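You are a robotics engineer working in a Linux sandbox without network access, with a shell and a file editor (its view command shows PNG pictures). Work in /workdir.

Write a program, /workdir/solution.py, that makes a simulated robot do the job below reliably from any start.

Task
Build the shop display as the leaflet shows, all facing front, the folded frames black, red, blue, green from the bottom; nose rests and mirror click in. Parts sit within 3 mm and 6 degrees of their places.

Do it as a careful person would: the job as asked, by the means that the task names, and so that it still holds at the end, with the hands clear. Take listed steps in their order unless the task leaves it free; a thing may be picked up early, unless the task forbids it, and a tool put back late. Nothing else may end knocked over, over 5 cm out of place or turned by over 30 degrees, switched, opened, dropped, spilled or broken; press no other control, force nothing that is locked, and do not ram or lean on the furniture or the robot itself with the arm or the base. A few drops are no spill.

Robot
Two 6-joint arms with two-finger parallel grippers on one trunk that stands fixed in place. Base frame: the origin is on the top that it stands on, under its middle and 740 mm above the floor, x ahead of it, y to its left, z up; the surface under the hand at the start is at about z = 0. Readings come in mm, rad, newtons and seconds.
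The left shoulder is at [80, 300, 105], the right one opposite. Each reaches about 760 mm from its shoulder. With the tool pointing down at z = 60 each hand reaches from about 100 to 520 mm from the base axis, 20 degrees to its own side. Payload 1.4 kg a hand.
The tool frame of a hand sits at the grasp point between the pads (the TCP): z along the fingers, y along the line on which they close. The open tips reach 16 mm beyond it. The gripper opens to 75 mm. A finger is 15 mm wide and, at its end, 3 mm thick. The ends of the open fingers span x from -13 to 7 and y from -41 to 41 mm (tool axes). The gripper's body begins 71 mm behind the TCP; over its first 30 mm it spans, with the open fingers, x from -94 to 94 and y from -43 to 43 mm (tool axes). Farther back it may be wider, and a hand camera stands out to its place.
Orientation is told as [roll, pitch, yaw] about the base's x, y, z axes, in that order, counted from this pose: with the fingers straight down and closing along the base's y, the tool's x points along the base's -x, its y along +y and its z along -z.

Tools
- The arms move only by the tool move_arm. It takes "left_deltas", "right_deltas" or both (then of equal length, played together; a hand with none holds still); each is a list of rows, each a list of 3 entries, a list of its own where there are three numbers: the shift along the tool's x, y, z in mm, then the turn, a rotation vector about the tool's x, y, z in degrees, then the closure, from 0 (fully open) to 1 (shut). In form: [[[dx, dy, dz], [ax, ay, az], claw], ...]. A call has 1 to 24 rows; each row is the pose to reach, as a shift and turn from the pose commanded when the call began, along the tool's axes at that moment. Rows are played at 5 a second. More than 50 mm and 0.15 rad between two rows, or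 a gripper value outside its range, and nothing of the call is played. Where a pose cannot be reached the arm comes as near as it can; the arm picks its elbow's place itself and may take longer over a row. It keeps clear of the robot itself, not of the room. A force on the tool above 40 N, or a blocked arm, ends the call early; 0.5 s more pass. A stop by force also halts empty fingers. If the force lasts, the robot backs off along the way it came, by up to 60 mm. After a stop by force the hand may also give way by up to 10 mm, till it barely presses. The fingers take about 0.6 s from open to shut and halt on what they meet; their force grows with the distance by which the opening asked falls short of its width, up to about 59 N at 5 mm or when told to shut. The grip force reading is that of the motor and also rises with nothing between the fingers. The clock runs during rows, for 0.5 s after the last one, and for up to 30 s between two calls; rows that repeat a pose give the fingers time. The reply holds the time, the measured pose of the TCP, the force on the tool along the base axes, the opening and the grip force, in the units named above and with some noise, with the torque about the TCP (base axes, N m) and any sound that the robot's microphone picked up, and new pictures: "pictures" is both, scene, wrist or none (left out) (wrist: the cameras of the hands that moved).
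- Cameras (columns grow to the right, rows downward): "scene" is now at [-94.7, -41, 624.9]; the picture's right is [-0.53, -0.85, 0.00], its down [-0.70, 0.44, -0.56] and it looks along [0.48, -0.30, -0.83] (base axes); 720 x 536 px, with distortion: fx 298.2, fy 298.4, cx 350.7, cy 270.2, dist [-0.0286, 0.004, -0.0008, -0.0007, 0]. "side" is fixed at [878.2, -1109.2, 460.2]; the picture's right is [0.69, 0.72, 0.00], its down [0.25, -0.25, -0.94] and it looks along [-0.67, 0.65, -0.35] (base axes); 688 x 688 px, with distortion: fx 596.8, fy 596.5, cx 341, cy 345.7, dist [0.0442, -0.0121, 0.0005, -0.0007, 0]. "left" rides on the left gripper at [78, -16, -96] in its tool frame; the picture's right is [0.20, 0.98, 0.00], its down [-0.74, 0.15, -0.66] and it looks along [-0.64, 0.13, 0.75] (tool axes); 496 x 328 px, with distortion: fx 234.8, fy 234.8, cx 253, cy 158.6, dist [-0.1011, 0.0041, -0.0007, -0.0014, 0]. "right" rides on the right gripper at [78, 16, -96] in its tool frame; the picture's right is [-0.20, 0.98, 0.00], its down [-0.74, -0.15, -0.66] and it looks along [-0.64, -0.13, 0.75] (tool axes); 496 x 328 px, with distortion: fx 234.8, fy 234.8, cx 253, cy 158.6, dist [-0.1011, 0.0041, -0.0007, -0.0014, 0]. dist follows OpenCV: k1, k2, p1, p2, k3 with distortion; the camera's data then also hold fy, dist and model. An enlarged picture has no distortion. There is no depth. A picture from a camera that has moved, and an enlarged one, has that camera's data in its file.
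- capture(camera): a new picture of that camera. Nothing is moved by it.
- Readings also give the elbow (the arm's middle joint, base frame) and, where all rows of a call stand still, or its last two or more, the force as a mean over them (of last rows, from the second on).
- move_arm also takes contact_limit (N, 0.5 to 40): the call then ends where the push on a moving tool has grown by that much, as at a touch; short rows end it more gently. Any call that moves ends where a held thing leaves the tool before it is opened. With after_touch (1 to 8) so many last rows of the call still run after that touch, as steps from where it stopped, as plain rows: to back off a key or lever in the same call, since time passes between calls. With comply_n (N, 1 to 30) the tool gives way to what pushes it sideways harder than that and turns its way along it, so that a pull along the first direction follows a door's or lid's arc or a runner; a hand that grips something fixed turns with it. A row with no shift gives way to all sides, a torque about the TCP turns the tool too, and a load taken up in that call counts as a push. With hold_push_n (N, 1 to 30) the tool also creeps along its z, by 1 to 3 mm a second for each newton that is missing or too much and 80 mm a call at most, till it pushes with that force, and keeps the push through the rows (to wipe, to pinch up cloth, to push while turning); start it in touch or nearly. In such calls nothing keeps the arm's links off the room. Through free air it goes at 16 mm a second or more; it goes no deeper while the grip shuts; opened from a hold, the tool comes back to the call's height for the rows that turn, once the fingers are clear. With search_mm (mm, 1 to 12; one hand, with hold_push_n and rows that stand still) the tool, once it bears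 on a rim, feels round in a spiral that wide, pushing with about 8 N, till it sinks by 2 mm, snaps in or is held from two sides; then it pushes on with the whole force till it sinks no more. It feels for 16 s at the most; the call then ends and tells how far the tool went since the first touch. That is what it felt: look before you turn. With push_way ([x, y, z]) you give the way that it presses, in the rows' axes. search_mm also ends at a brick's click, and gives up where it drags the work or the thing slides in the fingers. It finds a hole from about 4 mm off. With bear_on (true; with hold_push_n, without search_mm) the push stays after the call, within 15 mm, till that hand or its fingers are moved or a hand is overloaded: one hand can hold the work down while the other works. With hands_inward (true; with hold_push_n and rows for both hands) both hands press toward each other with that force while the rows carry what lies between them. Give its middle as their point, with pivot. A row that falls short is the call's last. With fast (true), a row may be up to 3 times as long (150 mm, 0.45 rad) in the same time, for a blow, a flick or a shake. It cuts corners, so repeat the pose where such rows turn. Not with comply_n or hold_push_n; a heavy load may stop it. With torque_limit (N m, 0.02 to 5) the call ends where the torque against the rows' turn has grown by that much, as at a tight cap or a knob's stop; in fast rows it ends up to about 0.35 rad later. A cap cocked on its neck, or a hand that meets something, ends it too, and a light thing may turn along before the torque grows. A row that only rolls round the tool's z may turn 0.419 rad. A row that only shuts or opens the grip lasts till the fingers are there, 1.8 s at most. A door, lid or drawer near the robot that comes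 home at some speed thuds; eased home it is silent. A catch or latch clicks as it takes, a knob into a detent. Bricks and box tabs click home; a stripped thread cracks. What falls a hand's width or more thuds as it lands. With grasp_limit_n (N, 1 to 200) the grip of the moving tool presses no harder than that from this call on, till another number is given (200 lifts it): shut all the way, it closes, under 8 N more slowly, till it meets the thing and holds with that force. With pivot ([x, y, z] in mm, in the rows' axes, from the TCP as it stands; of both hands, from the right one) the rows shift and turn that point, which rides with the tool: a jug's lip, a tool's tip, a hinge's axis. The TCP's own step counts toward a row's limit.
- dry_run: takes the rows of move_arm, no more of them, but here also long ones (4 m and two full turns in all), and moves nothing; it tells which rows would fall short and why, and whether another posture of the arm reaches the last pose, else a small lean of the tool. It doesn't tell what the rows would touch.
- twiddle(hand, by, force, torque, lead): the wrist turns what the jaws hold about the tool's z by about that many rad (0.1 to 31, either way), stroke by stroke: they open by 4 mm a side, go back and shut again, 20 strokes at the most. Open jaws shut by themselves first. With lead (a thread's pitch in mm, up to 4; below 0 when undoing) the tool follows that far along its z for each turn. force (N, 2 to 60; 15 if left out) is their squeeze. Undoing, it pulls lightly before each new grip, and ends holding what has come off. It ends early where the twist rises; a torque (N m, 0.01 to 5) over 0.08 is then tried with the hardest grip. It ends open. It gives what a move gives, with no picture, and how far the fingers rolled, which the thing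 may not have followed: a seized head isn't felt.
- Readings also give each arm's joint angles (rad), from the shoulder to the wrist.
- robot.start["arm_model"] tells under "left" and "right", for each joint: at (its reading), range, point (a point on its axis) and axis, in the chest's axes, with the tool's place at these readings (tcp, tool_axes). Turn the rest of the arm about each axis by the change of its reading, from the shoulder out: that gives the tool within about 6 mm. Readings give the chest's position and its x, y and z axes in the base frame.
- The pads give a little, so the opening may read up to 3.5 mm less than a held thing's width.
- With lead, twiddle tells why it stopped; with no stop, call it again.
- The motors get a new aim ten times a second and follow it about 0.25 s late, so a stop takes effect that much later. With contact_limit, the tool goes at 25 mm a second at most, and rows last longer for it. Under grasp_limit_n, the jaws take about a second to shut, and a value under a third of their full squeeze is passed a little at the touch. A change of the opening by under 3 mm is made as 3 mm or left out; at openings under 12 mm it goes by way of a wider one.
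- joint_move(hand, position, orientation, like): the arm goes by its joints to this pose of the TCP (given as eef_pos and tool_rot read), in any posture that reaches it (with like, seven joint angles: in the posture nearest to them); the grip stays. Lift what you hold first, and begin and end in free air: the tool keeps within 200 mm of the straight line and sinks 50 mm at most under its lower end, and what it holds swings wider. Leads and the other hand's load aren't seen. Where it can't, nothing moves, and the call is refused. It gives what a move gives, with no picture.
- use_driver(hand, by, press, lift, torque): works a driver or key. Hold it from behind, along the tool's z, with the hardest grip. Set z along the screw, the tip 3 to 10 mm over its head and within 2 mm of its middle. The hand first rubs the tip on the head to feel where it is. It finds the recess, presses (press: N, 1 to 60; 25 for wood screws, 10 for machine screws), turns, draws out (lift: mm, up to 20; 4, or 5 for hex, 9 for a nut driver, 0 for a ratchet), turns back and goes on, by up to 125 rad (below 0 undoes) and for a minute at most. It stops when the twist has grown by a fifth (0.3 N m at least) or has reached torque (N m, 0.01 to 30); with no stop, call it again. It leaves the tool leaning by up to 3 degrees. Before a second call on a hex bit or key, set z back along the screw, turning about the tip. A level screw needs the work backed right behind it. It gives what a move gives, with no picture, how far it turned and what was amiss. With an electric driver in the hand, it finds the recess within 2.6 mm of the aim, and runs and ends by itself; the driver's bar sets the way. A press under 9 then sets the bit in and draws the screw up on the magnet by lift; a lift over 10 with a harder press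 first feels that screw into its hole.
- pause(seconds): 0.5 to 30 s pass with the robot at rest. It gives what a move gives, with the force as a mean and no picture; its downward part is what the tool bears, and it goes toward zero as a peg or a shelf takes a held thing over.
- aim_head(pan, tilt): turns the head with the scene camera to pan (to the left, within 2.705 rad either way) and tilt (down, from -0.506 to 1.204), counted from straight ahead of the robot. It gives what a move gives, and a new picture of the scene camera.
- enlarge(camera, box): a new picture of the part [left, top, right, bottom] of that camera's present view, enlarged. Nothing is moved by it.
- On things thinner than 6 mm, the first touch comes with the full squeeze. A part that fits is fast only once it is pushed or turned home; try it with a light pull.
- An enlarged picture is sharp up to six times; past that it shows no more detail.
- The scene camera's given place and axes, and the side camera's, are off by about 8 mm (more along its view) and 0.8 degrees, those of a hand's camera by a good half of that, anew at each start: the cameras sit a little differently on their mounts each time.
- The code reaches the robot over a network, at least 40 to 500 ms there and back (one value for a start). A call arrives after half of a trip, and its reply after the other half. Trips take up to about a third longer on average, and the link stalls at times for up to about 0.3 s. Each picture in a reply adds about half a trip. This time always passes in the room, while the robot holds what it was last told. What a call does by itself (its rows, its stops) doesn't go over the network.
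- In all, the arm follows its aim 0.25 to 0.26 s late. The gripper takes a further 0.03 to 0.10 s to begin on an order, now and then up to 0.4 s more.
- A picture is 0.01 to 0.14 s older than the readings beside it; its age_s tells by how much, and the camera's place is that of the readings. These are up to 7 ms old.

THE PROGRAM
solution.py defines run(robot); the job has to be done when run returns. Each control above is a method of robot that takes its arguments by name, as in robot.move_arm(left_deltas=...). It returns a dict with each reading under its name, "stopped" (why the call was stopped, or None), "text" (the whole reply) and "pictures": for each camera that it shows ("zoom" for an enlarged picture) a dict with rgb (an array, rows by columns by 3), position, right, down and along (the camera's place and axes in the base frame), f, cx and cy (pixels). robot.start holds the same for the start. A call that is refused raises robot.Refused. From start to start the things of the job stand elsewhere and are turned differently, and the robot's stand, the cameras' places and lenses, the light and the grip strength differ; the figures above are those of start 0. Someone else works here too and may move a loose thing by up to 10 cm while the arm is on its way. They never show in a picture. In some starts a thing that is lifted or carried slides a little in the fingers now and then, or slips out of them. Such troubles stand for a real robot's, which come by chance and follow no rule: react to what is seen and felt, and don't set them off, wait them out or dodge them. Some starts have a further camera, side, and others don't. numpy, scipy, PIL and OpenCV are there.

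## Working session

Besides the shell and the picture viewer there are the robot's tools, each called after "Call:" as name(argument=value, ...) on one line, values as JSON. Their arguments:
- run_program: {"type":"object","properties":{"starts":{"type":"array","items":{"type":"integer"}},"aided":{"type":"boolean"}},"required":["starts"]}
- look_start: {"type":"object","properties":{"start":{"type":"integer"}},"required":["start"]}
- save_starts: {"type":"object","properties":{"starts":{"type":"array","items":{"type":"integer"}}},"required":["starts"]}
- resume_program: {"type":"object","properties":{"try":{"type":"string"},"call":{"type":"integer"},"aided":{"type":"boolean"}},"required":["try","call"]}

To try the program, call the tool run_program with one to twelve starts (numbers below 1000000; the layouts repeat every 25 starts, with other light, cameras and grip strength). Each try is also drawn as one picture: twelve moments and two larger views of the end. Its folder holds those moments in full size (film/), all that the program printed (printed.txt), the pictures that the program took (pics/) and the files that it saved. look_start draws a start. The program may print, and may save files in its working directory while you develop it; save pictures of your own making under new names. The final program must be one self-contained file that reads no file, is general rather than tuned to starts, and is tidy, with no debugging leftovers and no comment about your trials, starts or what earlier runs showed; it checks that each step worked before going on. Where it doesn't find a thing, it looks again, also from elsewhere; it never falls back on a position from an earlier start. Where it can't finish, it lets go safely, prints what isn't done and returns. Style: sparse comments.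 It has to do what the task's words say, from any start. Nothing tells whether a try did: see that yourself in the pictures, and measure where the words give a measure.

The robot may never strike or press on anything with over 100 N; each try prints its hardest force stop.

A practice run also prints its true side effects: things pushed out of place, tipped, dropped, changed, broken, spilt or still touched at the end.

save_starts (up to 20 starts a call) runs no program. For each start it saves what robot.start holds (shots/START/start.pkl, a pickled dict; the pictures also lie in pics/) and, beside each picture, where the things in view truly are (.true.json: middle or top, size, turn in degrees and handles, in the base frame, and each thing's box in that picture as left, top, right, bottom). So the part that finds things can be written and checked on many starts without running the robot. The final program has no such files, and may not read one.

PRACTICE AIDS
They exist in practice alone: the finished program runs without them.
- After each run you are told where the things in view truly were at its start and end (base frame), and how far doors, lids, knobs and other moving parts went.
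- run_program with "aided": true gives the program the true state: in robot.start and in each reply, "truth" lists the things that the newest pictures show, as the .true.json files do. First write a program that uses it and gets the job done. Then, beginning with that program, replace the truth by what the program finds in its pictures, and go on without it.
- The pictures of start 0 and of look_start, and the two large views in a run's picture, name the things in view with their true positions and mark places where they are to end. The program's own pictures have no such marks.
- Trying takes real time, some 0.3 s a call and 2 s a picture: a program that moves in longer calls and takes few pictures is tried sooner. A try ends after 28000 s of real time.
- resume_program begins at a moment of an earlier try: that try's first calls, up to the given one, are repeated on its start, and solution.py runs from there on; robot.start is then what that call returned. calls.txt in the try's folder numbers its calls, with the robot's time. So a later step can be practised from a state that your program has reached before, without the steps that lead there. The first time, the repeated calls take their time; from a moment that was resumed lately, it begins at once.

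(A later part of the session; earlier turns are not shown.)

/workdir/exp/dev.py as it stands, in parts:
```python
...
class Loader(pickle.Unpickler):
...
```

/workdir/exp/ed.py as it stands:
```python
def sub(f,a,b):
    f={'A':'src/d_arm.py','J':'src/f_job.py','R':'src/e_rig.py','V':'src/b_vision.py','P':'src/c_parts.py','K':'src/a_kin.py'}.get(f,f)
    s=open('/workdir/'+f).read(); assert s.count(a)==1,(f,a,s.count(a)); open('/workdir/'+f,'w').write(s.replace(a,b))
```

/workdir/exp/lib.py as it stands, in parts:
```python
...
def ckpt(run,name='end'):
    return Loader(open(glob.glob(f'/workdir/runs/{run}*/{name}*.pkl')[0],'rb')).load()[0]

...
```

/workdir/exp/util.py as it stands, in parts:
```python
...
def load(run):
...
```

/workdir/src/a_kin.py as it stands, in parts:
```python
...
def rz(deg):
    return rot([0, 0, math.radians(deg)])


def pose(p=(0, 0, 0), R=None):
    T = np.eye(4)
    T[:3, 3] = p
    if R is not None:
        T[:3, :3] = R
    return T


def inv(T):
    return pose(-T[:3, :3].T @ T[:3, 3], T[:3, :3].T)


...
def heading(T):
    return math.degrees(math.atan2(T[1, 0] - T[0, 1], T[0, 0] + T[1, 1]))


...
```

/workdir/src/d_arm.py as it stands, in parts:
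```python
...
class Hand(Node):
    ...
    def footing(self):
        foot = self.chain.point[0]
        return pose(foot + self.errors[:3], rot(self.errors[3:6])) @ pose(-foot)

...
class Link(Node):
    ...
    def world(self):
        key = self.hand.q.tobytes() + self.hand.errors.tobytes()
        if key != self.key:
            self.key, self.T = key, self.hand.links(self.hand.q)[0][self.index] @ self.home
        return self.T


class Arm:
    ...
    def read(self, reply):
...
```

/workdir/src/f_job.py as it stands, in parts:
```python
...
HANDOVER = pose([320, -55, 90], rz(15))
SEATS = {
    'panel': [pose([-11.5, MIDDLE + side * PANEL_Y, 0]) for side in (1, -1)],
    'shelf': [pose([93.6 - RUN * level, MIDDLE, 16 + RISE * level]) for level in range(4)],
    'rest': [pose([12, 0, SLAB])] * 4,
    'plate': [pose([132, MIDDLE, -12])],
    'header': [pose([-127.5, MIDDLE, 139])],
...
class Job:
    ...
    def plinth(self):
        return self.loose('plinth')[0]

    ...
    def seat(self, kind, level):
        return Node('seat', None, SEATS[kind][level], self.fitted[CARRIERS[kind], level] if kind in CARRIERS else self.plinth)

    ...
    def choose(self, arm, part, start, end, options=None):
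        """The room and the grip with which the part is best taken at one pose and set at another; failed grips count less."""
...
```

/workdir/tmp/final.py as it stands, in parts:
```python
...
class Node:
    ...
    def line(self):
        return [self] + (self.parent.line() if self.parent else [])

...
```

```bash
cd /workdir/exp && cat lay.py | head -50; grep -h "display plinth" -r ../runs/*/printed.txt 2>/dev/null | head -2; python - <<'EOF'
import glob,re
seen={}
for d in sorted(glob.glob('/workdir/runs/0[34]*_start*')):
    try: L=open(d+'/say.txt').read()
    except: continue
    k=int(d.split('start')[1])%25
    h=re.findall(r'haul .*',L)
    if h: print(d[-12:],k,len(h),h[0][:75],'...',h[-1][:75])
EOF
```

```text
import json,glob
def layout(k):
    out={}
    for f in sorted(glob.glob(f'/workdir/shots/{k}/pics/*.true.json')):
        tr=json.load(open(f)); tr=tr['things'] if isinstance(tr,dict) else tr
        for t in tr: out[(t['name'],tuple(t.get('centre',t.get('top'))))]=t
    return list(out.values())
if __name__=='__main__':
    for k in range(12):
        L=layout(k)
        print(k,[(t['centre'][:2],t['yaw']-90) for t in L if 'plinth' in t['name']],[(t['name'][4:6],int(t['centre'][0]),int(t['centre'][1]),int(t['yaw']-90)) for t in L if 'frame' in t['name']])
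/030_start27 2 21 haul 6.00 gone [-0.1 -0.1 0.0 | 0.0 -0.0 -0.1] [ 269.87 -319.45   -0.24] -3 ... haul 24.00 gone [0.1 0.5 -0.0 | 0.0 -0.0 0.1] [ 298.4  -339.85   -0.25] -3.
/030_start34 9 27 haul 6.00 gone [-0.3 0.1 -0.0 | 0.0 0.0 -0.2] [ 264.7  -330.41   -0.2 ] -1. ... haul 16.00 gone [-13.1 5.7 0.0 | 0.0 0.0 0.4] [ 299.85 -341.65   -0.22] 1.7
/031_start27 2 8 haul 10 gone 0.41 [ 270.11 -319.45   -0.27] -3.59 [0.6 0.1 0.6 | 0.3 0.6 -0 ... haul 19.96 gone 12.44 [ 294.51 -338.97   -0.3 ] 0.98 [1.3 0.9 -2.1 | 1.6 -2
/032_start29 4 6 haul 15 gone 0.31 [ 313.75 -308.75   -0.24] -1.61 [0.7 0.1 -0.2 | 0.5 0.8 - ... haul 21.35 gone 18.99 [ 314.14 -347.41   -0.26] 2.64 [1.3 4.2 -2.1 | 4.5 0.
/032_start52 2 6 haul 15 gone 0.34 [ 269.35 -320.37   -0.22] -3.79 [-0.1 -0.4 -0.3 | 0.2 0.0 ... haul 22.20 gone 13.96 [ 297.31 -341.88   -0.25] 1.53 [1.0 1.2 -3.5 | 1.5 -3
/032_start55 5 6 haul 15 gone 0.29 [ 299.75 -319.75   -0.32] -4.87 [0.8 0.5 0.9 | -0.1 -3.0  ... haul 18.52 gone 5.84 [ 301.52 -339.7    -0.3 ] 1.48 [1.5 0.3 -1.8 | 1.2 -3.
/033_start77 2 7 haul 15 gone 0.22 [ 267.95 -321.09   -0.2 ] -3.71 [0.2 -0.0 -0.9 | 0.3 -0.1 ... haul 19.06 gone 2.63 [ 292.29 -338.35   -0.25] 0.41 [-0.6 1.0 -2.6 | 0.9 -1
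/033_start79 4 5 haul 15 gone 0.14 [ 311.06 -313.     -0.3 ] -2.39 [0.7 0.0 -0.8 | 0.3 0.5 - ... haul 20.35 gone 20.95 [ 311.18 -343.26   -0.33] 2.30 [1.4 4.4 -2.8 | 4.4 -0
/033_start80 5 5 haul 15 gone 0.30 [ 299.62 -320.46   -0.22] -4.81 [-0.6 0.0 0.5 | 0.0 0.1 - ... haul 22.94 gone 22.25 [ 299.73 -341.05   -0.24] 1.19 [1.2 3.4 -2.9 | 3.6 -1
034_start102 2 7 haul 15 gone 0.21 [ 268.61 -323.14   -0.28] -4.12 [-0.1 0.1 -0.2 | 0.2 0.3  ... haul 21.52 gone 10.07 [ 292.69 -340.28   -0.33] 0.83 [0.3 -0.1 -0.8 | 1.0 -
/034_start83 8 4 haul 15 gone 0.13 [ 304.36 -326.49   -0.27] -2.70 [1.0 -0.3 -0.4 | 0.2 1.0  ... haul 20.96 gone 13.04 [ 302.84 -338.67   -0.31] 1.16 [1.3 2.5 -1.6 | 2.1 0.
/034_start84 9 8 haul 15 gone 0.39 [ 263.71 -332.01   -0.22] -1.59 [-0.4 0.3 -0.8 | 0.4 -0.3 ... haul 23.28 gone 4.44 [ 293.92 -342.92   -0.27] 0.64 [-1.9 0.5 -6.2 | 0.8 -2
/034_start85 10 7 haul 15 gone 0.27 [ 270.7  -342.21   -0.27] 2.28 [0.1 0.2 0.1 | 0.3 0.2 0.2 ... haul 13.94 gone 0.57 [ 295.58 -338.97   -0.31] 3.63 [-0.0 0.5 -1.3 | -0.2 0
/034_start86 11 5 haul 15 gone 0.51 [ 286.91 -343.31   -0.24] -0.17 [1.5 0.2 -0.9 | 0.4 -0.0  ... haul 23.57 gone 16.00 [ 304.86 -344.06   -0.27] 1.59 [3.8 0.4 -3.1 | 0.6 -4
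037_start108 8 4 haul 15 gone 0.35 [ 303.07 -325.93   -0.31] -2.65 [2.2 0.1 -5.0 | 0.3 -0.7  ... haul 20.79 gone 15.84 [ 301.66 -340.9    -0.33] 1.76 [3.6 2.3 -7.4 | 2.1 -1
037_start133 8 5 haul 15 gone 0.28 [ 304.08 -325.96   -0.25] -2.64 [0.2 0.0 -0.2 | 0.1 -0.1  ... haul 22.60 gone 16.83 [ 300.9  -342.86   -0.3 ] 2.38 [0.9 2.6 -1.8 | 2.8 -0
/038_start12 12 6 haul 15 gone 0.13 [ 285.57 -322.38   -0.27] -6.03 [-0.5 0.1 -1.5 | 0.3 -0.4 ... haul 21.44 gone 15.56 [ 299.18 -340.88   -0.32] 1.47 [2.4 1.6 -4.9 | 2.4 -3
/038_start14 14 7 haul 15 gone 0.26 [ 293.63 -311.48   -0.23] -5.23 [0.5 -0.0 0.7 | 0.4 0.2 - ... haul 19.49 gone 7.43 [ 301.19 -339.13   -0.26] 2.16 [1.0 1.8 -0.6 | 2.3 -1.
/038_start15 15 6 haul 15 gone 0.23 [ 324.03 -302.46   -0.21] -2.62 [0.0 0.1 -0.2 | 0.4 0.8 - ... haul 19.46 gone 14.27 [ 323.51 -336.09   -0.26] 1.64 [1.3 3.0 -3.0 | 3.3 -0
/038_start16 16 5 haul 15 gone 0.19 [ 284.07 -311.85   -0.29] 4.93 [-0.1 0.1 -1.3 | 0.5 -0.1  ... haul 22.51 gone 26.56 [ 301.46 -338.05   -0.33] 1.91 [1.4 4.6 -3.7 | 5.0 -2
/038_start17 17 5 haul 15 gone 0.33 [ 304.27 -313.24   -0.28] -3.53 [0.0 0.2 -0.2 | 0.3 0.3 - ... haul 21.57 gone 19.51 [ 303.98 -336.43   -0.32] 1.83 [1.7 3.5 -3.6 | 3.5 -0
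/038_start18 18 5 haul 15 gone 0.32 [ 297.65 -319.77   -0.22] 2.19 [-0.4 0.2 -0.9 | 0.6 0.4 0 ... haul 23.03 gone 17.44 [ 302.08 -340.85   -0.26] 0.79 [0.3 4.6 -1.8 | 4.2 -0
/038_start19 19 6 haul 15 gone 0.05 [ 303.7  -302.81   -0.27] -0.03 [0.2 0.2 -1.0 | 0.3 0.0 - ... haul 19.52 gone 14.46 [ 304.24 -343.85   -0.32] 2.38 [0.8 3.4 -2.6 | 3.2 -0
/038_start23 23 6 haul 15 gone 0.46 [ 284.42 -317.88   -0.27] -4.81 [0.6 0.2 -1.0 | 0.3 0.0 - ... haul 18.53 gone 5.69 [ 297.98 -337.6    -0.29] 1.23 [0.8 0.2 -1.8 | 1.5 -1.
039_start151 1 9 haul 15 gone 0.36 [ 245.06 -327.82   -0.21] -0.10 [0.1 0.1 0.5 | 0.4 0.6 0. ... haul 17.22 gone 18.09 [ 274.14 -333.14   -0.29] 2.26 [-3.2 -0.9 -3.4 | -1.1
039_start152 2 6 haul 15 gone 0.13 [ 269.23 -321.48   -0.25] -3.94 [-0.5 0.1 0.3 | 0.2 -0.4  ... haul 25.63 gone 35.25 [ 299.88 -344.25   -0.3 ] -0.56 [2.2 4.1 -2.1 | 4.4 -
039_start154 4 6 haul 15 gone 0.21 [ 313.31 -309.72   -0.31] -1.78 [-0.7 0.0 -0.7 | 0.5 -0.1 ... haul 21.14 gone 14.84 [ 311.79 -337.37   -0.35] 1.93 [0.7 2.2 -3.3 | 2.8 -0
039_start155 5 6 haul 15 gone 0.23 [ 300.48 -319.74   -0.24] -4.74 [0.5 0.2 -0.8 | 0.4 0.3 - ... haul 19.98 gone 7.39 [ 300.61 -339.94   -0.29] 1.56 [2.1 1.0 -3.2 | 1.6 -0.
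039_start158 8 6 haul 15 gone 0.15 [ 303.52 -325.98   -0.27] -2.88 [-0.6 0.0 -0.2 | 0.2 0.7  ... haul 16.09 gone 5.43 [ 303.55 -346.59   -0.32] 2.92 [-0.8 -0.2 -0.7 | 0.4 0
039_start159 9 5 haul 15 gone 0.66 [ 265.23 -329.27   -0.18] -1.03 [0.3 -0.0 -1.1 | 0.4 0.3  ... haul 18.92 gone 16.43 [ 294.54 -342.1    -0.21] 0.62 [1.8 0.2 -2.2 | 1.5 -3
039_start160 10 5 haul 15 gone 0.34 [ 269.45 -343.76   -0.3 ] 1.94 [-0.3 -0.1 0.1 | 0.3 0.2 0 ... haul 23.48 gone 32.29 [ 304.54 -348.27   -0.35] 0.56 [1.6 0.2 -2.1 | 1.4 -6
039_start161 11 5 haul 15 gone 0.56 [ 285.67 -345.65   -0.29] -0.43 [0.4 0.0 0.1 | 0.3 0.7 0. ... haul 24.24 gone 14.64 [ 300.45 -347.19   -0.37] 1.02 [1.8 0.1 -0.1 | 0.7 -2
040_start162 12 6 haul 15 gone 0.16 [ 285.02 -321.77   -0.22] -5.99 [-0.2 -0.1 -1.1 | 0.4 0.3 ... haul 20.23 gone 13.36 [ 299.46 -341.17   -0.25] 1.66 [1.5 0.7 -4.1 | 2.2 -2
040_start164 14 7 haul 15 gone 0.15 [ 293.15 -308.91   -0.22] -4.92 [-0.5 0.2 -1.0 | 0.4 0.4  ... haul 19.59 gone 13.93 [ 302.42 -343.52   -0.25] 2.29 [0.1 3.7 -3.9 | 3.4 -0
040_start165 15 7 haul 15 gone 0.18 [ 322.7  -304.23   -0.3 ] -3.01 [1.3 -0.1 -0.6 | 0.6 0.1  ... haul 19.25 gone 11.44 [ 322.56 -341.71   -0.33] 2.13 [2.1 2.4 -3.4 | 2.9 -1
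040_start166 16 5 haul 15 gone 0.08 [ 282.54 -312.8    -0.23] 4.89 [0.4 0.3 -1.9 | 0.7 0.2 0. ... haul 16.02 gone 3.76 [ 298.76 -334.83   -0.28] 2.21 [0.8 0.5 -1.5 | 1.1 -0.
040_start167 17 5 haul 15 gone 0.15 [ 303.9  -314.54   -0.19] -3.63 [0.5 0.1 -1.1 | 0.3 -0.0  ... haul 19.87 gone 12.56 [ 303.69 -336.04   -0.22] 1.48 [1.9 2.3 -3.4 | 2.9 -1
040_start168 18 5 haul 15 gone 0.26 [ 294.98 -322.51   -0.25] 1.78 [0.5 -0.2 -1.1 | 0.5 0.2 - ... haul 22.59 gone 21.70 [ 304.21 -348.43   -0.3 ] 0.70 [0.9 4.8 -3.0 | 4.9 -1
040_start169 19 5 haul 15 gone 0.14 [ 304.67 -304.72   -0.27] -0.30 [-0.1 0.1 -0.5 | 0.4 0.1  ... haul 22.57 gone 25.70 [ 303.86 -335.58   -0.3 ] 2.04 [1.0 5.2 -2.0 | 4.9 -0
040_start171 21 5 haul 15 gone 0.23 [ 293.98 -319.42   -0.26] 1.76 [0.5 0.3 -1.6 | 0.6 -0.5 0 ... haul 19.17 gone 10.96 [ 302.44 -344.71   -0.3 ] 1.71 [1.5 3.4 -4.0 | 3.0 -1
040_start173 23 6 haul 15 gone 0.30 [ 284.28 -318.1    -0.24] -4.77 [1.1 -0.0 -1.1 | 0.4 0.4  ... haul 19.09 gone 11.14 [ 300.82 -340.17   -0.27] 1.92 [2.4 0.9 -4.4 | 2.1 -1
041_start177 2 7 haul 15 gone 0.37 [ 268.24 -321.63   -0.25] -3.96 [-0.4 0.4 -0.3 | 0.2 -0.1 ... haul 18.41 gone 5.58 [ 295.78 -340.46   -0.29] 1.54 [0.6 0.4 0.0 | 0.7 -2.0
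041_start179 4 6 haul 15 gone 0.22 [ 313.47 -310.16   -0.23] -1.91 [-0.7 0.1 -1.5 | 0.5 0.1  ... haul 18.54 gone 4.20 [ 313.15 -337.87   -0.27] 1.47 [-0.3 0.1 -3.4 | 1.6 -0
041_start180 5 5 haul 15 gone 0.21 [ 300.04 -319.43   -0.24] -4.87 [-0.4 -0.0 -0.4 | 0.2 -0. ... haul 22.24 gone 23.66 [ 300.97 -342.71   -0.27] 1.86 [1.0 3.9 -4.0 | 4.1 -1
041_start183 8 5 haul 15 gone 0.14 [ 302.35 -325.78   -0.28] -2.67 [-0.3 -0.1 0.0 | 0.3 -0.1 ... haul 20.17 gone 10.94 [ 300.53 -344.54   -0.31] 2.27 [0.6 2.3 -1.5 | 2.1 -1
041_start184 9 6 haul 15 gone 0.38 [ 264.84 -329.48   -0.25] -1.46 [-0.4 -0.2 -0.8 | 0.3 0.0 ... haul 18.93 gone 1.48 [ 296.62 -343.57   -0.28] -0.40 [-2.6 0.2 -5.0 | 0.3 -
041_start185 10 5 haul 15 gone 0.41 [ 269.35 -342.81   -0.37] 2.08 [0.5 0.3 0.2 | 0.2 -0.7 0. ... haul 16.20 gone 3.25 [ 296.09 -345.6    -0.39] 1.53 [-1.4 -0.2 -3.3 | -0.1 
041_start186 11 4 haul 15 gone 0.32 [ 286.37 -344.4    -0.25] -0.30 [0.2 0.2 -1.2 | 0.4 0.2 - ... haul 20.92 gone 11.07 [ 299.98 -344.56   -0.29] 1.59 [1.9 0.1 -1.5 | 0.8 -2
042_start187 12 6 haul 15 gone 0.15 [ 284.84 -321.11   -0.21] -5.79 [-0.5 -0.0 -0.4 | 0.3 -0. ... haul 20.17 gone 13.97 [ 299.89 -341.39   -0.25] 1.82 [1.6 0.6 -3.5 | 2.1 -3
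042_start189 14 6 haul 15 gone 0.38 [ 293.13 -310.02   -0.27] -5.25 [-1.3 -0.1 -0.9 | 0.2 0.1 ... haul 20.54 gone 14.69 [ 300.18 -335.44   -0.3 ] 1.54 [1.2 2.5 -3.7 | 3.1 -1
042_start190 15 6 haul 15 gone 0.26 [ 322.97 -301.24   -0.18] -3.01 [1.0 -0.0 0.4 | 0.3 0.8 - ... haul 19.36 gone 9.01 [ 322.18 -330.32   -0.22] 1.00 [1.5 1.9 -2.2 | 2.2 0.1
042_start191 16 6 haul 15 gone 0.26 [ 283.05 -312.56   -0.31] 4.79 [0.6 0.3 -0.0 | 0.7 0.0 0. ... haul 18.03 gone 8.62 [ 300.72 -339.45   -0.34] 1.90 [2.9 0.9 -2.3 | 2.4 -1.
042_start192 17 5 haul 15 gone 0.08 [ 304.97 -312.89   -0.11] -3.54 [0.4 -0.1 -0.5 | 0.4 0.5  ... haul 22.94 gone 23.12 [ 303.34 -337.18   -0.13] 1.12 [1.4 4.7 -2.5 | 3.9 -0
042_start193 18 4 haul 15 gone 0.27 [ 295.17 -323.45   -0.23] 1.55 [0.1 0.2 -0.7 | 0.4 -0.3 - ... haul 22.13 gone 14.87 [ 300.83 -337.45   -0.26] 0.98 [1.0 3.8 -1.1 | 3.1 -1
042_start194 19 6 haul 15 gone 0.15 [ 304.03 -301.65   -0.26] -0.01 [-0.5 -0.4 0.7 | 0.3 0.2  ... haul 18.24 gone 2.90 [ 303.46 -329.9    -0.3 ] 1.80 [0.0 1.5 -1.3 | 1.5 -0.
042_start196 21 5 haul 15 gone 0.18 [ 293.65 -321.81   -0.25] 1.47 [-0.2 0.0 0.0 | 0.4 0.1 -0 ... haul 23.35 gone 24.09 [ 303.72 -347.91   -0.29] 1.52 [1.1 5.0 -2.2 | 4.7 -1
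042_start198 23 7 haul 15 gone 0.43 [ 285.67 -317.98   -0.22] -4.74 [0.6 0.2 -0.6 | 0.5 0.3 - ... haul 20.31 gone 9.76 [ 301.47 -342.88   -0.27] 2.13 [1.7 0.1 -2.7 | 1.8 -2.
```

```bash
cd /workdir/exp && cat > pm.py <<'EOF'
from lib import *
import sys,time
Job.say=lambda *a: None
job=ckpt('042_start190','ckpt_24')
base=job.plinth.line()[-1]
order=[('panel',0),('panel',1)]+[(k,l) for k in('shelf','rest') for l in range(4)]+[('plate',0),('header',0),('mirror',0)]+[('frame',l) for l in range(4)]
ALL=list(job.things); F=dict(job.fitted)
for (k,l),p in F.items(): p.T=SEATS[k][l].copy()
def merits(P,which=None):
    base.T=pose([P[0],P[1],0],rz(P[2])); out=[]
    for i,(k,l) in enumerate(order):
        if which and (k,l) not in which: continue
        later=[F[o] for o in order[i+1:]]
        job.things[:]=[t for t in ALL if t not in later]; job.rated.clear()
        part=F[k,l]; seat=job.seat(k,l).world()
        arm=job.left if k in('header','mirror') else job.right
        start={'shelf':[pose([235,-55,0]),pose([235,-55,0],rz(40))],'header':[HANDOVER],'frame':[pose([215,-96,0],rz(90))],
               'rest':[s.world() for p,s in job.origins.items() if p.name=='rest']}.get(k) or [job.origins[part].world()]
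        m=0
        for s in start:
            if m<6.9: m=max(m,job.choose(arm,part,s,seat)[0])
        out.append(m)
    return out
if __name__=='__main__':
    print('                  '+' '.join('%3s'%(k[:2]+str(l)) for k,l in order))
    for yaw in map(int,sys.argv[1:]):
        for x in (265,285,305,325):
            for y in (-350,-335,-320,-305):
                print('%4d %4d %4d    '%(x,y,yaw),' '.join('  .' if m>6.5 else '%3.1f'%m for m in merits((x,y,yaw))),flush=True)
EOF
export OMP_NUM_THREADS=1 OPENBLAS_NUM_THREADS=1; (timeout 560 python pm.py 12 8 4 > ../tmp/pm1.txt &  timeout 560 python pm.py 0 -6 -12 > ../tmp/pm2.txt; wait); cat ../tmp/pm1.txt ../tmp/pm2.txt
```

```text
                  pa0 pa1 sh0 sh1 sh2 sh3 re0 re1 re2 re3 pl0 he0 mi0 fr0 fr1 fr2 fr3
 265 -350   12     2.7 0.5 0.5 3.7 4.7 5.8 1.3 2.6 5.3 5.2 0.5   .   . 1.8 4.1 3.5   .
 265 -335   12     0.5 0.5 0.5 2.7 4.4 6.3 2.4 2.6 4.2 4.8 0.5   .   . 0.5 2.5 4.3 6.5
 265 -320   12     3.8 5.8 2.9 5.9 6.2 3.5 2.6 5.0 5.6 4.2 0.5   .   . 3.4 5.3   .   .
 265 -305   12       .   . 6.2   . 5.8 0.5 2.6 4.0 4.0 4.0 0.5   .   . 6.0   .   .   .
 285 -350   12       . 5.8   .   .   .   . 2.6   .   . 6.0 0.5   .   .   .   .   .   .
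 285 -335   12       . 6.1   .   .   .   . 2.7   .   . 5.5 0.5   .   .   .   .   .   .
 285 -320   12       .   .   .   .   .   . 6.2   .   . 5.2 0.5   .   .   .   .   .   .
 285 -305   12       .   .   .   .   .   .   .   .   . 5.0   .   .   .   .   .   .   .
 305 -350   12       .   .   .   .   .   .   .   .   . 6.2   .   .   .   .   .   .   .
 305 -335   12       .   .   .   .   .   .   .   .   . 6.2 5.9   .   .   .   .   .   .
 305 -320   12       .   .   .   .   .   .   .   .   . 6.2   .   .   .   .   .   .   .
 305 -305   12       .   .   .   .   .   .   .   .   . 6.0   .   .   .   .   .   .   .
 325 -350   12       .   .   .   .   .   .   .   .   . 6.2   .   .   .   .   .   .   .
 325 -335   12       .   .   .   .   .   .   .   .   . 6.2   .   .   .   .   .   .   .
 325 -320   12       .   .   .   .   .   .   .   .   . 6.2   .   .   .   .   .   .   .
 325 -305   12       .   .   .   .   .   .   .   .   . 6.2   .   .   .   .   .   .   .
 265 -350    8     2.8 0.5 2.2 5.2   .   . 2.6 5.1 6.1 4.8 0.5   .   . 3.0 5.6   .   .
 265 -335    8     5.3 4.4 4.4   .   .   . 2.6   .   . 4.2 0.5   .   . 4.8   .   .   .
 265 -320    8       .   .   .   .   . 3.5 3.1   .   . 4.0 0.5   .   . 6.0   .   .   .
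 265 -305    8       .   .   .   .   . 5.0 3.0 3.0 3.0 3.2   .   .   . 6.0   .   . 3.0
 285 -350    8       .   .   .   .   .   . 4.2   .   . 5.8 0.5   .   .   .   .   .   .
 285 -335    8       .   .   .   .   .   .   .   .   . 5.2 0.5   .   .   .   .   .   .
 285 -320    8       .   .   .   .   .   .   .   .   . 5.0   .   .   .   .   .   .   .
 285 -305    8       .   .   .   .   . 6.0   .   .   . 3.8   .   .   .   .   .   . 5.0
 305 -350    8       .   .   .   .   .   .   .   .   . 6.2   .   .   .   .   .   .   .
 305 -335    8       .   .   .   .   .   .   .   .   . 6.2   .   .   .   .   .   .   .
 305 -320    8       .   .   .   .   .   .   .   .   . 5.8   .   .   .   .   .   .   .
 305 -305    8       .   .   .   .   .   .   .   .   . 4.5   .   .   .   .   .   .   .
 325 -350    8       .   .   .   .   .   .   .   .   . 6.2   .   .   .   .   .   .   .
 325 -335    8       .   .   .   .   .   .   .   .   . 6.2   .   .   .   .   .   .   .
 325 -320    8       .   .   .   .   .   .   .   .   . 6.2   .   .   .   .   .   .   .
 325 -305    8       .   .   .   .   .   .   .   .   . 5.2   .   .   .   .   .   .   .
 265 -350    4       . 3.9 5.0   .   .   . 2.6   .   . 4.5 0.5   .   . 5.0   .   .   .
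 265 -335    4       .   .   .   .   . 5.2 3.6   .   . 4.0 0.5   .   . 6.0   .   .   .
 265 -320    4       .   .   .   .   . 5.7   .   .   . 3.2   .   .   . 6.0   .   . 3.0
 265 -305    4       .   .   .   .   . 5.7 5.3 5.3 4.3 0.5   .   .   . 6.0   .   . 0.5
 285 -350    4       .   .   .   .   .   .   .   .   . 5.5 1.2   .   .   .   .   .   .
 285 -335    4       .   .   .   .   .   .   .   .   . 5.0   .   .   .   .   .   .   .
 285 -320    4       .   .   .   .   . 6.0   .   .   . 3.8   .   .   .   .   .   . 4.7
 285 -305    4       .   .   .   .   . 5.7   .   .   . 2.8   .   .   .   .   .   . 2.3
 305 -350    4       .   .   .   .   .   .   .   .   . 6.2   .   .   .   .   .   .   .
 305 -335    4       .   .   .   .   .   .   .   .   . 5.5   .   .   .   .   .   .   .
 305 -320    4       .   .   .   .   .   .   .   .   . 4.2   .   .   .   .   .   .   .
 305 -305    4       .   .   .   .   . 6.0   .   .   . 3.8   .   .   .   .   .   . 3.0
 325 -350    4       .   .   .   .   .   .   .   .   . 6.2   .   .   .   .   .   .   .
 325 -335    4       .   .   .   .   .   .   .   .   . 6.2   .   .   .   .   .   .   .
 325 -320    4       .   .   .   .   .   .   .   .   . 5.2   .   .   .   .   .   .   .
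 325 -305    4       .   .   .   .   .   .   .   .   . 4.8   .   .   .   .   .   . 3.0
                  pa0 pa1 sh0 sh1 sh2 sh3 re0 re1 re2 re3 pl0 he0 mi0 fr0 fr1 fr2 fr3
 265 -350    0       .   .   .   .   . 6.0 4.6   .   . 4.2 1.7   .   . 6.0   .   .   .
 265 -335    0       .   .   .   .   . 5.7   .   .   . 3.2   .   .   . 6.0   .   . 3.0
 265 -320    0       .   .   .   .   . 5.7   .   .   . 0.5   .   .   . 6.0   .   . 0.5
 265 -305    0       .   .   .   .   . 4.1   .   .   . 0.5   .   .   . 6.0   .   . 0.5
 285 -350    0       .   .   .   .   .   .   .   .   . 5.0   .   .   .   .   .   .   .
 285 -335    0       .   .   .   .   . 6.0   .   .   . 3.8   .   .   .   .   .   . 4.4
 285 -320    0       .   .   .   .   . 5.7   .   .   . 2.8   .   .   .   .   .   . 2.1
 285 -305    0       .   .   .   .   . 5.0   .   .   . 2.5   .   .   .   .   .   . 0.5
 305 -350    0       .   .   .   .   .   .   .   .   . 5.2   .   .   .   .   .   .   .
 305 -335    0       .   .   .   .   .   .   .   .   . 4.2   .   .   .   .   .   . 6.0
 305 -320    0       .   .   .   .   . 6.0   .   .   . 3.8   .   .   .   .   .   . 3.0
 305 -305    0       .   .   .   .   . 5.7   .   .   . 3.5   .   .   .   .   .   . 0.5
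 325 -350    0       .   .   .   .   .   .   .   .   . 6.0   .   .   .   .   .   .   .
 325 -335    0       .   .   .   .   .   .   .   .   . 5.2   .   .   .   .   .   .   .
 325 -320    0       .   .   .   .   .   .   .   .   . 4.8   .   .   .   .   .   . 3.0
 325 -305    0       .   .   .   .   . 6.0   .   .   . 4.5   .   .   .   .   .   . 1.1
 265 -350   -6       .   .   .   .   . 5.7   .   .   . 2.8   .   .   .   .   .   . 3.0
 265 -335   -6       .   .   .   .   . 5.0   .   .   . 0.5   .   .   . 6.0   .   . 0.5
 265 -320   -6       .   .   .   .   . 1.9   .   .   . 0.5   .   .   . 6.0   .   . 0.5
 265 -305   -6       .   .   .   .   . 0.5   .   .   . 0.5   .   .   . 6.0   . 6.3 0.5
 285 -350   -6       .   .   .   .   . 5.7   .   .   . 3.2   .   .   .   .   .   . 3.0
 285 -335   -6       .   .   .   .   . 5.7   .   .   . 2.8   .   .   .   .   .   . 0.5
 285 -320   -6       .   .   .   .   . 4.9   .   .   . 2.8   .   .   .   .   .   . 0.5
 285 -305   -6       .   .   .   .   . 2.7   .   .   . 3.0   .   .   .   .   .   . 0.5
 305 -350   -6       .   .   .   .   . 6.3   .   .   . 4.0   .   .   .   .   .   . 3.0
 305 -335   -6       .   .   .   .   . 5.7   .   .   . 3.8   .   .   .   .   .   . 0.5
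 305 -320   -6       .   .   .   .   . 5.0   .   .   . 3.8   .   .   .   .   .   . 0.5
 305 -305   -6       .   .   .   .   . 5.0   .   .   . 4.0   .   .   .   .   .   . 0.5
 325 -350   -6       .   .   .   .   .   .   .   .   . 5.0   .   .   .   .   .   . 3.0
 325 -335   -6       .   .   .   .   . 6.0   .   .   . 4.8   .   .   .   .   .   . 1.9
 325 -320   -6       .   .   .   .   . 5.6   .   .   . 4.8   .   .   .   .   .   . 0.5
 325 -305   -6       .   .   .   .   . 5.7   .   .   . 5.0   .   .   .   .   .   . 0.5
 265 -350  -12       .   .   .   .   . 5.0   .   .   . 0.5   .   .   .   .   .   . 0.5
 265 -335  -12       .   .   .   .   . 0.5   .   .   . 0.5   .   .   . 6.0   .   . 0.5
 265 -320  -12       .   .   .   .   . 0.5   .   .   . 2.4   .   .   . 6.0   . 6.0 0.5
 265 -305  -12       .   .   .   .   . 5.0   .   .   . 3.2   .   .   . 6.0   . 5.0 0.5
 285 -350  -12       .   .   .   .   . 5.0   .   .   . 2.8   .   .   .   .   .   . 0.5
 285 -335  -12       .   .   .   .   . 2.3   .   .   . 3.0   .   .   .   .   .   . 0.5
 285 -320  -12       .   .   .   .   . 5.0   .   .   . 3.8   .   .   .   .   . 6.0 0.5
 285 -305  -12       .   .   .   .   . 5.7   .   .   . 4.2   .   .   .   .   . 6.0 0.5
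 305 -350  -12       .   .   .   .   . 5.7   .   .   . 3.8   .   .   .   .   .   . 0.5
 305 -335  -12       .   .   .   .   . 5.0   .   .   . 4.0   .   .   .   .   .   . 0.5
 305 -320  -12       .   .   .   .   . 5.7   .   .   . 4.8   .   .   .   .   .   . 0.5
 305 -305  -12       .   .   .   .   . 5.7   .   .   . 5.2   .   .   .   .   . 6.0 0.5
 325 -350  -12       .   .   .   .   . 6.0   .   .   . 4.8   .   .   .   .   .   . 0.5
 325 -335  -12       .   .   .   .   . 5.7   .   .   . 5.2   .   .   .   .   .   . 0.5
 325 -320  -12       .   .   .   .   . 5.5   .   .   . 5.8   .   .   .   .   .   . 0.5
 325 -305  -12       .   .   .   .   . 6.0   .   .   . 6.2   .   .   .   .   . 6.0 0.5
```

```bash
cd /workdir/exp && cat > pf.py <<'EOF'
from lib import *
for d in sorted(glob.glob('/workdir/runs/04[012]_start*'))+sorted(glob.glob('/workdir/runs/03[89]_start*')):
    run=d.split('/')[-1]
    try: job=Loader(open(glob.glob(d+'/ckpt_03*')[0],'rb')).load()[0]
    except Exception as e: print(run,e); continue
    T=job.plinth.parent.T; F=inv(job.right.hand.footing())@T
    print(int(run.split('start')[1])%25,run,T[:2,3].round(1),round(heading(T),1),'|',F[:2,3].round(1),round(heading(F),1))
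EOF
python pf.py | sort -n; cd ..; for r in runs/03[5-9]_start* runs/04[0-2]_start*; do awk -v r=$r '$2=="=="{s=$3} /trouble.*plinth|found.*plinth/{print r, s, $0}' $r/say.txt; done
```

```text
0 039_start150 [ 315.4 -328.6] -1.5 | [ 313.8 -326.8] -1.1
0 041_start175 [ 314.7 -329. ] -1.6 | [ 313.1 -326.7] -1.1
1 039_start151 [ 244.5 -328. ] -0.2 | [ 241.1 -325.1] 0.2
1 041_start176 [ 291.8 -348.9] -1.7 | [ 288.4 -346.1] -1.3
2 039_start152 [ 269.1 -321.7] -4.0 | [ 266.4 -321.4] -3.9
2 041_start177 [ 267.8 -322.2] -4.1 | [ 266.4 -321.9] -3.9
3 039_start153 [ 315.6 -347.7] -4.1 | [ 314.8 -347. ] -3.8
3 041_start178 [ 314.6 -345.5] -3.9 | [ 313.5 -346. ] -3.8
4 039_start154 [ 313.  -310.1] -1.9 | [ 314.1 -310.8] -2.0
4 041_start179 [ 313.1 -310.3] -2.0 | [ 313.7 -311.3] -2.1
5 039_start155 [ 300.2 -320. ] -4.8 | [ 298.9 -321. ] -4.9
5 041_start180 [ 300.  -319.6] -4.9 | [ 299.  -321.5] -4.9
6 039_start156 [ 304.4 -328.3] 1.5 | [ 303.4 -328.1] 1.6
6 041_start181 [ 304.2 -328.1] 1.6 | [ 303.2 -327.6] 1.7
7 039_start157 [ 289.6 -323.8] 6.8 | [ 289.1 -325.1] 6.5
7 041_start182 [ 290.2 -323.5] 6.7 | [ 289.1 -325.3] 6.4
8 039_start158 [ 303.1 -326.3] -3.0 | [ 300.5 -326.3] -2.7
8 041_start183 [ 302.  -325.8] -2.7 | [ 300.5 -325.4] -2.5
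9 039_start159 [ 265.2 -329.3] -1.1 | [ 263.4 -329.3] -1.2
9 041_start184 [ 264.6 -329.7] -1.6 | [ 263.  -330.8] -1.4
10 039_start160 [ 269.1 -343.9] 1.9 | [ 267.1 -343.5] 2.3
10 041_start185 [ 269.1 -342.7] 2.0 | [ 266.4 -343. ] 2.4
11 039_start161 [ 285.4 -345.6] -0.5 | [ 284.5 -344.3] -0.5
11 041_start186 [ 286.1 -344.6] -0.3 | [ 284.2 -343.9] -0.4
12 038_start12 [ 285.6 -322.7] -6.1 | [ 283.7 -320.6] -6.0
12 040_start162 [ 284.9 -321.9] -6.0 | [ 283.2 -320.4] -5.9
12 042_start187 [ 284.8 -321.3] -5.8 | [ 283.3 -320. ] -5.8
13 038_start13 [ 299.6 -349.8] -0.6 | [ 297.6 -349.1] -0.6
13 040_start163 [ 298.5 -351.8] -1.0 | [ 297.3 -350.3] -0.9
13 042_start188 [ 299.6 -349.5] -0.7 | [ 297.4 -348.8] -0.7
14 038_start14 [ 293.3 -311.7] -5.3 | [ 291.1 -307.1] -5.1
14 040_start164 [ 293.  -309.2] -5.0 | [ 291.5 -306. ] -4.8
14 042_start189 [ 293.  -310.3] -5.3 | [ 291.4 -307.3] -5.0
15 038_start15 [ 323.6 -302.6] -2.7 | [ 324.2 -302.3] -2.9
15 040_start165 [ 322.3 -304.2] -3.1 | [ 324.3 -303.7] -3.3
15 042_start190 [ 322.7 -301.3] -3.1 | [ 324.2 -303.5] -3.2
16 038_start16 [ 283.8 -311.9] 4.9 | [ 283.7 -314. ] 4.5
16 040_start166 [ 282.4 -312.8] 4.8 | [ 283.5 -314.4] 4.4
16 042_start191 [ 282.8 -312.6] 4.7 | [ 282.9 -314.4] 4.3
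17 038_start17 [ 304.  -313.6] -3.6 | [ 304.2 -313.5] -3.6
17 040_start167 [ 303.6 -314.9] -3.7 | [ 303.3 -314. ] -3.8
17 042_start192 [ 304.9 -312.8] -3.6 | [ 304.1 -313.2] -3.6
18 038_start18 [ 297.2 -319.6] 2.1 | [ 296.8 -323.7] 1.5
18 040_start168 [ 295.  -322.2] 1.8 | [ 296.1 -324.9] 1.2
18 042_start193 [ 294.9 -323.4] 1.5 | [ 295.8 -325.6] 1.0
19 038_start19 [ 303.3 -302.9] -0.1 | [ 301.8 -305.1] -0.3
19 040_start169 [ 304.3 -304.8] -0.4 | [ 301.8 -305.7] -0.5
19 042_start194 [ 303.8 -302. ] -0.1 | [ 301.9 -305.3] -0.3
20 038_start20 [ 300.8 -321. ] 3.0 | [ 299.  -319.2] 3.1
20 040_start170 [ 302.  -319.6] 3.3 | [ 298.9 -318.5] 3.3
20 042_start195 [ 302.6 -319.3] 3.5 | [ 299.6 -318.3] 3.5
21 040_start171 [ 293.3 -319.5] 1.7 | [ 291.1 -320.7] 1.7
21 042_start196 [ 293.4 -321.8] 1.4 | [ 291.5 -322. ] 1.5
22 038_start22 [ 298.  -315.3] 6.5 | [ 298.6 -316.9] 6.3
22 040_start172 [ 298.4 -316. ] 6.3 | [ 298.6 -317.2] 6.2
22 042_start197 [ 296.6 -316. ] 6.1 | [ 298.8 -317.9] 6.0
23 038_start23 [ 284. -318.] -4.9 | [ 284.6 -317.5] -5.0
23 040_start173 [ 284.1 -317.9] -4.8 | [ 285.  -317.3] -4.9
23 042_start198 [ 285.3 -318.2] -4.8 | [ 285.4 -317.9] -4.9
038_start21 list index out of range
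runs/035_start100 2 70 trouble the plinth is not where it was seen
runs/035_start100 2 85 note found 0 plinth [ 315.91 -330.46   19.98] -1.51
runs/039_start151 2 45 trouble the plinth is not where it was seen
runs/039_start151 2 60 note found 0 plinth [ 245.14 -328.37   19.97] -0.28awk: fatal: cannot open file `runs/036_start104/say.txt' for reading: No such file or directory
awk: fatal: cannot open file `runs/036_start105/say.txt' for reading: No such file or directory
awk: fatal: cannot open file `runs/036_start107/say.txt' for reading: No such file or directory
awk: fatal: cannot open file `runs/036_start108/say.txt' for reading: No such file or directory
awk: fatal: cannot open file `runs/036_start109/say.txt' for reading: No such file or directory
awk: fatal: cannot open file `runs/036_start110/say.txt' for reading: No such file or directory
awk: fatal: cannot open file `runs/036_start111/say.txt' for reading: No such file or directory
awk: fatal: cannot open file `runs/036_start125/say.txt' for reading: No such file or directory
awk: fatal: cannot open file `runs/036_start126/say.txt' for reading: No such file or directory
awk: fatal: cannot open file `runs/036_start127/say.txt' for reading: No such file or directory
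```

```bash
cd /workdir/exp && python - <<'EOF'
from ed import sub
sub('J', """        \"\"\"Tugs the plinth along, by the panel just set into it, if the top shelf would come too near the shoulder.\"\"\"
        base, force = self.plinth.parent, 15
        home, yaw = base.T[:3, 3].copy(), heading(base.T)
        if home[0] - home[1] + 4 * yaw > 630 and home[1] - 4 * yaw < -320:
            return
        shift = np.array([max(302 - home[0], 0), min(-343 - home[1], 0), 0])
        goal, hold = pose(home + shift * min(1, 37 / max(np.linalg.norm(shift), 1)), rz(2)), inv(base.T) @ arm.hand.T
""", """        \"\"\"Tugs the plinth a little, by the panel just set into it, if the display would stand in the arm's way.

        The farther its back lies to the right, the more room the hand has at the top shelf, and the less the upper arm.
        \"\"\"
        base, force = self.plinth.parent, 15
        x, y, _ = home = base.T[:3, 3].copy()
        if max(320, 630 - x) < 4 * heading(base.T) - y < x + 58:
            return
        shift = np.array([max(302 - x, 0), min(-343 - y, 0), 0])
        x, y, _ = place = home + shift * min(1, 37 / max(np.linalg.norm(shift), 1))
        goal, hold = pose(place, rz(np.clip((min(351, x + 62) + y) / 4, -3, 5))), inv(base.T) @ arm.hand.T
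""")
EOF
cat > pg.py <<'EOF'
from pm import *
rng=np.random.default_rng(int(sys.argv[1]))
print('                  '+' '*20+' '.join('%3s'%(k[:2]+str(l)) for k,l in order[2:]))
for _ in range(40):
    x,y,a=rng.uniform(250,325),rng.uniform(-355,-298),rng.uniform(-11,11)
    P=np.array([x,y,a]); tug=not max(320,630-x)<4*a-y<x+58
    if tug:
        s=np.array([max(302-x,0),min(-343-y,0)]); x,y=np.array([x,y])+s*min(1,37/max(np.linalg.norm(s),1))
        G=np.array([x,y,np.clip((min(351,x+62)+y)/4,-3,5)]); d=(G-P)*[1,1,3]; n=np.linalg.norm(d)
        G=G-(G-P)*min(1,6/n)
    else: G=P
    print('%4d %4d %4d -> %4d %4d %4d %s  '%(*P,*G,'T' if tug else ' '),' '.join('  .' if m>6.5 else '%3.1f'%m for m in merits(G,order[2:])),flush=True)
EOF
export OMP_NUM_THREADS=1 OPENBLAS_NUM_THREADS=1; (timeout 560 python pg.py 1 > ../tmp/pm1.txt &  timeout 560 python pg.py 2 > ../tmp/pm2.txt; wait); cat ../tmp/pm1.txt ../tmp/pm2.txt
```

```text
                                      sh0 sh1 sh2 sh3 re0 re1 re2 re3 pl0 he0 mi0 fr0 fr1 fr2 fr3
 288 -300   -7 ->  298 -331    2 T     .   .   .   .   .   .   . 4.5   .   .   .   .   .   .   .
 321 -337   -1 ->  321 -337   -1       .   .   .   .   .   .   . 4.8   .   .   .   .   .   . 4.8
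 312 -331    1 ->  312 -331    1       .   .   .   .   .   .   . 4.8   .   .   .   .   .   .   .
 252 -312    0 ->  278 -328    3 T     .   .   . 5.8   .   .   . 4.0   .   .   .   .   .   . 6.4
 274 -310   -4 ->  295 -334    2 T     .   .   .   .   .   .   . 4.5   .   .   .   .   .   .   .
 284 -347   -2 ->  296 -347    0 T     .   .   .   .   .   .   . 5.0   .   .   .   .   .   .   .
 265 -340    5 ->  296 -342    2 T     .   .   .   .   .   .   . 5.5   .   .   .   .   .   .   .
 271 -327   10 ->  297 -340    3 T     .   .   .   .   .   .   . 5.8   .   .   .   .   .   .   .
 322 -313    0 ->  322 -337    1 T     .   .   .   .   .   .   . 5.5   .   .   .   .   .   .   .
 270 -345   10 ->  297 -345    2 T     .   .   .   .   .   .   . 5.8   .   .   .   .   .   .   .
 288 -348    2 ->  296 -348    1 T     .   .   .   .   .   .   . 5.8   .   .   .   .   .   .   .
 308 -320    9 ->  308 -320    9       .   .   .   .   .   .   . 6.2   .   .   .   .   .   .   .
 252 -324    0 ->  282 -335    2 T     .   .   . 6.0   .   .   . 4.5   .   .   .   .   .   .   .
 254 -318    7 ->  282 -332    4 T     .   .   .   .   .   .   . 4.8   .   .   .   .   .   .   .
 294 -340    7 ->  299 -342    3 T     .   .   .   .   .   .   . 5.8   .   .   .   .   .   .   .
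 288 -325    5 ->  298 -338    2 T     .   .   .   .   .   .   . 5.2   .   .   .   .   .   .   .
 261 -308    4 ->  284 -328    4 T     .   .   .   .   .   .   . 4.8   .   .   .   .   .   .   .
 309 -344    6 ->  309 -344    3 T     .   .   .   .   .   .   . 6.2   .   .   .   .   .   .   .
 264 -350    7 ->  296 -350    1 T     .   .   .   .   .   .   . 5.8   .   .   .   .   .   .   .
 314 -305    0 ->  314 -336    1 T     .   .   .   .   .   .   . 5.2   .   .   .   .   .   .   .
 270 -354    3 ->  296 -354    0 T     .   .   .   .   .   .   . 5.8   .   .   .   .   .   .   .
 303 -307   -4 ->  303 -337    1 T     .   .   .   .   .   .   . 4.8   .   .   .   .   .   .   .
 266 -318    6 ->  291 -336    3 T     .   .   .   .   .   .   . 5.2   .   .   .   .   .   .   .
 322 -346    0 ->  322 -346    0       .   .   .   .   .   .   . 5.5   .   .   .   .   .   .   .
 317 -330    1 ->  317 -330    1       .   .   .   .   .   .   . 5.0   .   .   .   .   .   .   .
 251 -316    9 ->  279 -331    4 T     .   .   . 6.0   .   .   . 4.8   .   .   .   .   .   .   .
 312 -304    3 ->  312 -335    2 T     .   .   .   .   .   .   . 5.2   .   .   .   .   .   .   .
 268 -311   -6 ->  291 -333    2 T     .   .   .   .   .   .   . 4.5   .   .   .   .   .   .   .
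 312 -351    7 ->  312 -351    1 T     .   .   .   .   .   .   . 6.2   .   .   .   .   .   .   .
 262 -333   -4 ->  293 -340    1 T     .   .   .   .   .   .   . 4.8   .   .   .   .   .   .   .
 301 -344   -2 ->  301 -344   -2       .   .   .   .   .   .   . 4.2   .   .   .   .   .   . 5.9
 250 -340   -1 ->  281 -341    1 T     .   .   .   .   .   .   . 4.8   .   .   .   .   .   .   .
 257 -318   -2 ->  285 -334    2 T     .   .   .   .   .   .   . 4.5   .   .   .   .   .   .   .
 304 -317   -1 ->  304 -337    1 T     .   .   .   .   .   .   . 4.8   .   .   .   .   .   .   .
 315 -318    6 ->  315 -318    6       .   .   .   .   .   .   . 5.5   .   .   .   .   .   .   .
 275 -324   -6 ->  298 -340    0 T     .   .   .   .   .   .   . 4.8   .   .   .   .   .   .   .
 324 -341   -5 ->  324 -342    0 T     .   .   .   .   .   .   . 5.5   .   .   .   .   .   .   .
 255 -340    5 ->  286 -342    2 T     .   .   .   .   .   .   . 5.2   .   .   .   .   .   .   .
 302 -347   -2 ->  302 -347   -2       .   .   .   .   .   .   . 4.2   .   .   .   .   .   . 6.4
 281 -317    0 ->  298 -338    1 T     .   .   .   .   .   .   . 4.8   .   .   .   .   .   .   .
                                      sh0 sh1 sh2 sh3 re0 re1 re2 re3 pl0 he0 mi0 fr0 fr1 fr2 fr3
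 269 -337    6 ->  296 -342    2 T     .   .   .   .   .   .   . 5.5   .   .   .   .   .   .   .
 256 -320    5 ->  284 -334    3 T     .   .   .   .   .   .   . 5.0   .   .   .   .   .   .   .
 264 -351   -4 ->  295 -351    0 T     .   .   .   .   .   .   . 5.0   .   .   .   .   .   .   .
 299 -322   -7 ->  301 -339    0 T     .   .   .   .   .   .   . 4.5   .   .   .   .   .   .   .
 282 -316   -1 ->  298 -338    1 T     .   .   .   .   .   .   . 4.8   .   .   .   .   .   .   .
 297 -299    4 ->  300 -330    3 T     .   .   .   .   .   .   . 4.8   .   .   .   .   .   .   .
 279 -344   -3 ->  297 -344    0 T     .   .   .   .   .   .   . 5.0   .   .   .   .   .   .   .
 288 -304    6 ->  298 -333    3 T     .   .   .   .   .   .   . 5.0   .   .   .   .   .   .   .
 273 -302    0 ->  291 -328    3 T     .   .   .   .   .   .   . 4.5   .   .   .   .   .   .   .
 302 -348   -8 ->  302 -348   -1 T     .   .   .   .   .   .   . 4.8   .   .   .   .   .   .   .
 265 -304    3 ->  286 -326    4 T     .   .   .   .   .   .   . 4.8   .   .   .   .   .   .   .
 313 -318   -2 ->  313 -337    1 T     .   .   .   .   .   .   . 5.0   .   .   .   .   .   .   .
 288 -321    7 ->  299 -338    3 T     .   .   .   .   .   .   . 5.5   .   .   .   .   .   .   .
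 282 -304    2 ->  296 -331    3 T     .   .   .   .   .   .   . 4.8   .   .   .   .   .   .   .
 312 -326    4 ->  312 -326    4       .   .   .   .   .   .   . 5.0   .   .   .   .   .   .   .
 275 -325   -6 ->  298 -340    0 T     .   .   .   .   .   .   . 4.8   .   .   .   .   .   .   .
 257 -352    4 ->  288 -352    0 T     .   .   .   .   .   .   . 5.5   .   .   .   .   .   .   .
 284 -303    7 ->  297 -332    3 T     .   .   .   .   .   .   . 5.0   .   .   .   .   .   .   .
 278 -299    2 ->  293 -326    4 T     .   .   .   .   .   .   . 4.5   .   .   .   .   .   .   .
 307 -331   -6 ->  307 -340    0 T     .   .   .   .   .   .   . 4.8   .   .   .   .   .   .   .
 262 -344    2 ->  293 -344    1 T     .   .   .   .   .   .   . 5.2   .   .   .   .   .   .   .
 258 -353    7 ->  290 -353    0 T     .   .   .   .   .   .   . 5.5   .   .   .   .   .   .   .
 257 -329    0 ->  287 -338    2 T     .   .   .   .   .   .   . 4.8   .   .   .   .   .   .   .
 296 -326    9 ->  300 -339    3 T     .   .   .   .   .   .   . 5.8   .   .   .   .   .   .   .
 306 -322    2 ->  306 -322    2       .   .   .   .   .   .   . 4.2   .   .   .   .   .   . 5.3
 287 -300   -6 ->  298 -330    2 T     .   .   .   .   .   .   . 4.5   .   .   .   .   .   .   .
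 301 -323  -10 ->  301 -340    0 T     .   .   .   .   .   .   . 4.5   .   .   .   .   .   .   .
 272 -302    6 ->  290 -327    4 T     .   .   .   .   .   .   . 4.8   .   .   .   .   .   .   .
 250 -338  -10 ->  283 -341    0 T     .   .   . 6.2   .   .   . 4.5   .   .   .   .   .   .   .
 312 -348   -9 ->  312 -348   -1 T     .   .   .   .   .   .   . 5.0   .   .   .   .   .   .   .
 323 -329   -3 ->  323 -339    0 T     .   .   .   .   .   .   . 5.2   .   .   .   .   .   .   .
 253 -332   -2 ->  284 -339    1 T     .   .   .   .   .   .   . 4.8   .   .   .   .   .   .   .
 289 -354   -7 ->  298 -354   -2 T     .   .   .   .   .   .   . 4.8   .   .   .   .   .   .   .
 265 -329   -4 ->  295 -340    1 T     .   .   .   .   .   .   . 4.8   .   .   .   .   .   .   .
 295 -338    9 ->  300 -341    3 T     .   .   .   .   .   .   . 5.8   .   .   .   .   .   .   .
 322 -351   -6 ->  322 -351   -6       .   .   .   .   .   .   . 4.8   .   .   .   .   .   . 3.0
 292 -311   -9 ->  300 -339    0 T     .   .   .   .   .   .   . 4.5   .   .   .   .   .   .   .
 263 -328    3 ->  292 -339    2 T     .   .   .   .   .   .   . 5.2   .   .   .   .   .   .   .
 317 -305    6 ->  317 -305    6       .   .   .   .   .   .   . 4.8   .   .   .   .   .   .   .
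 253 -299    2 ->  276 -320    4 T     .   .   . 5.7   .   .   . 3.8   .   .   .   .   .   . 4.7
```

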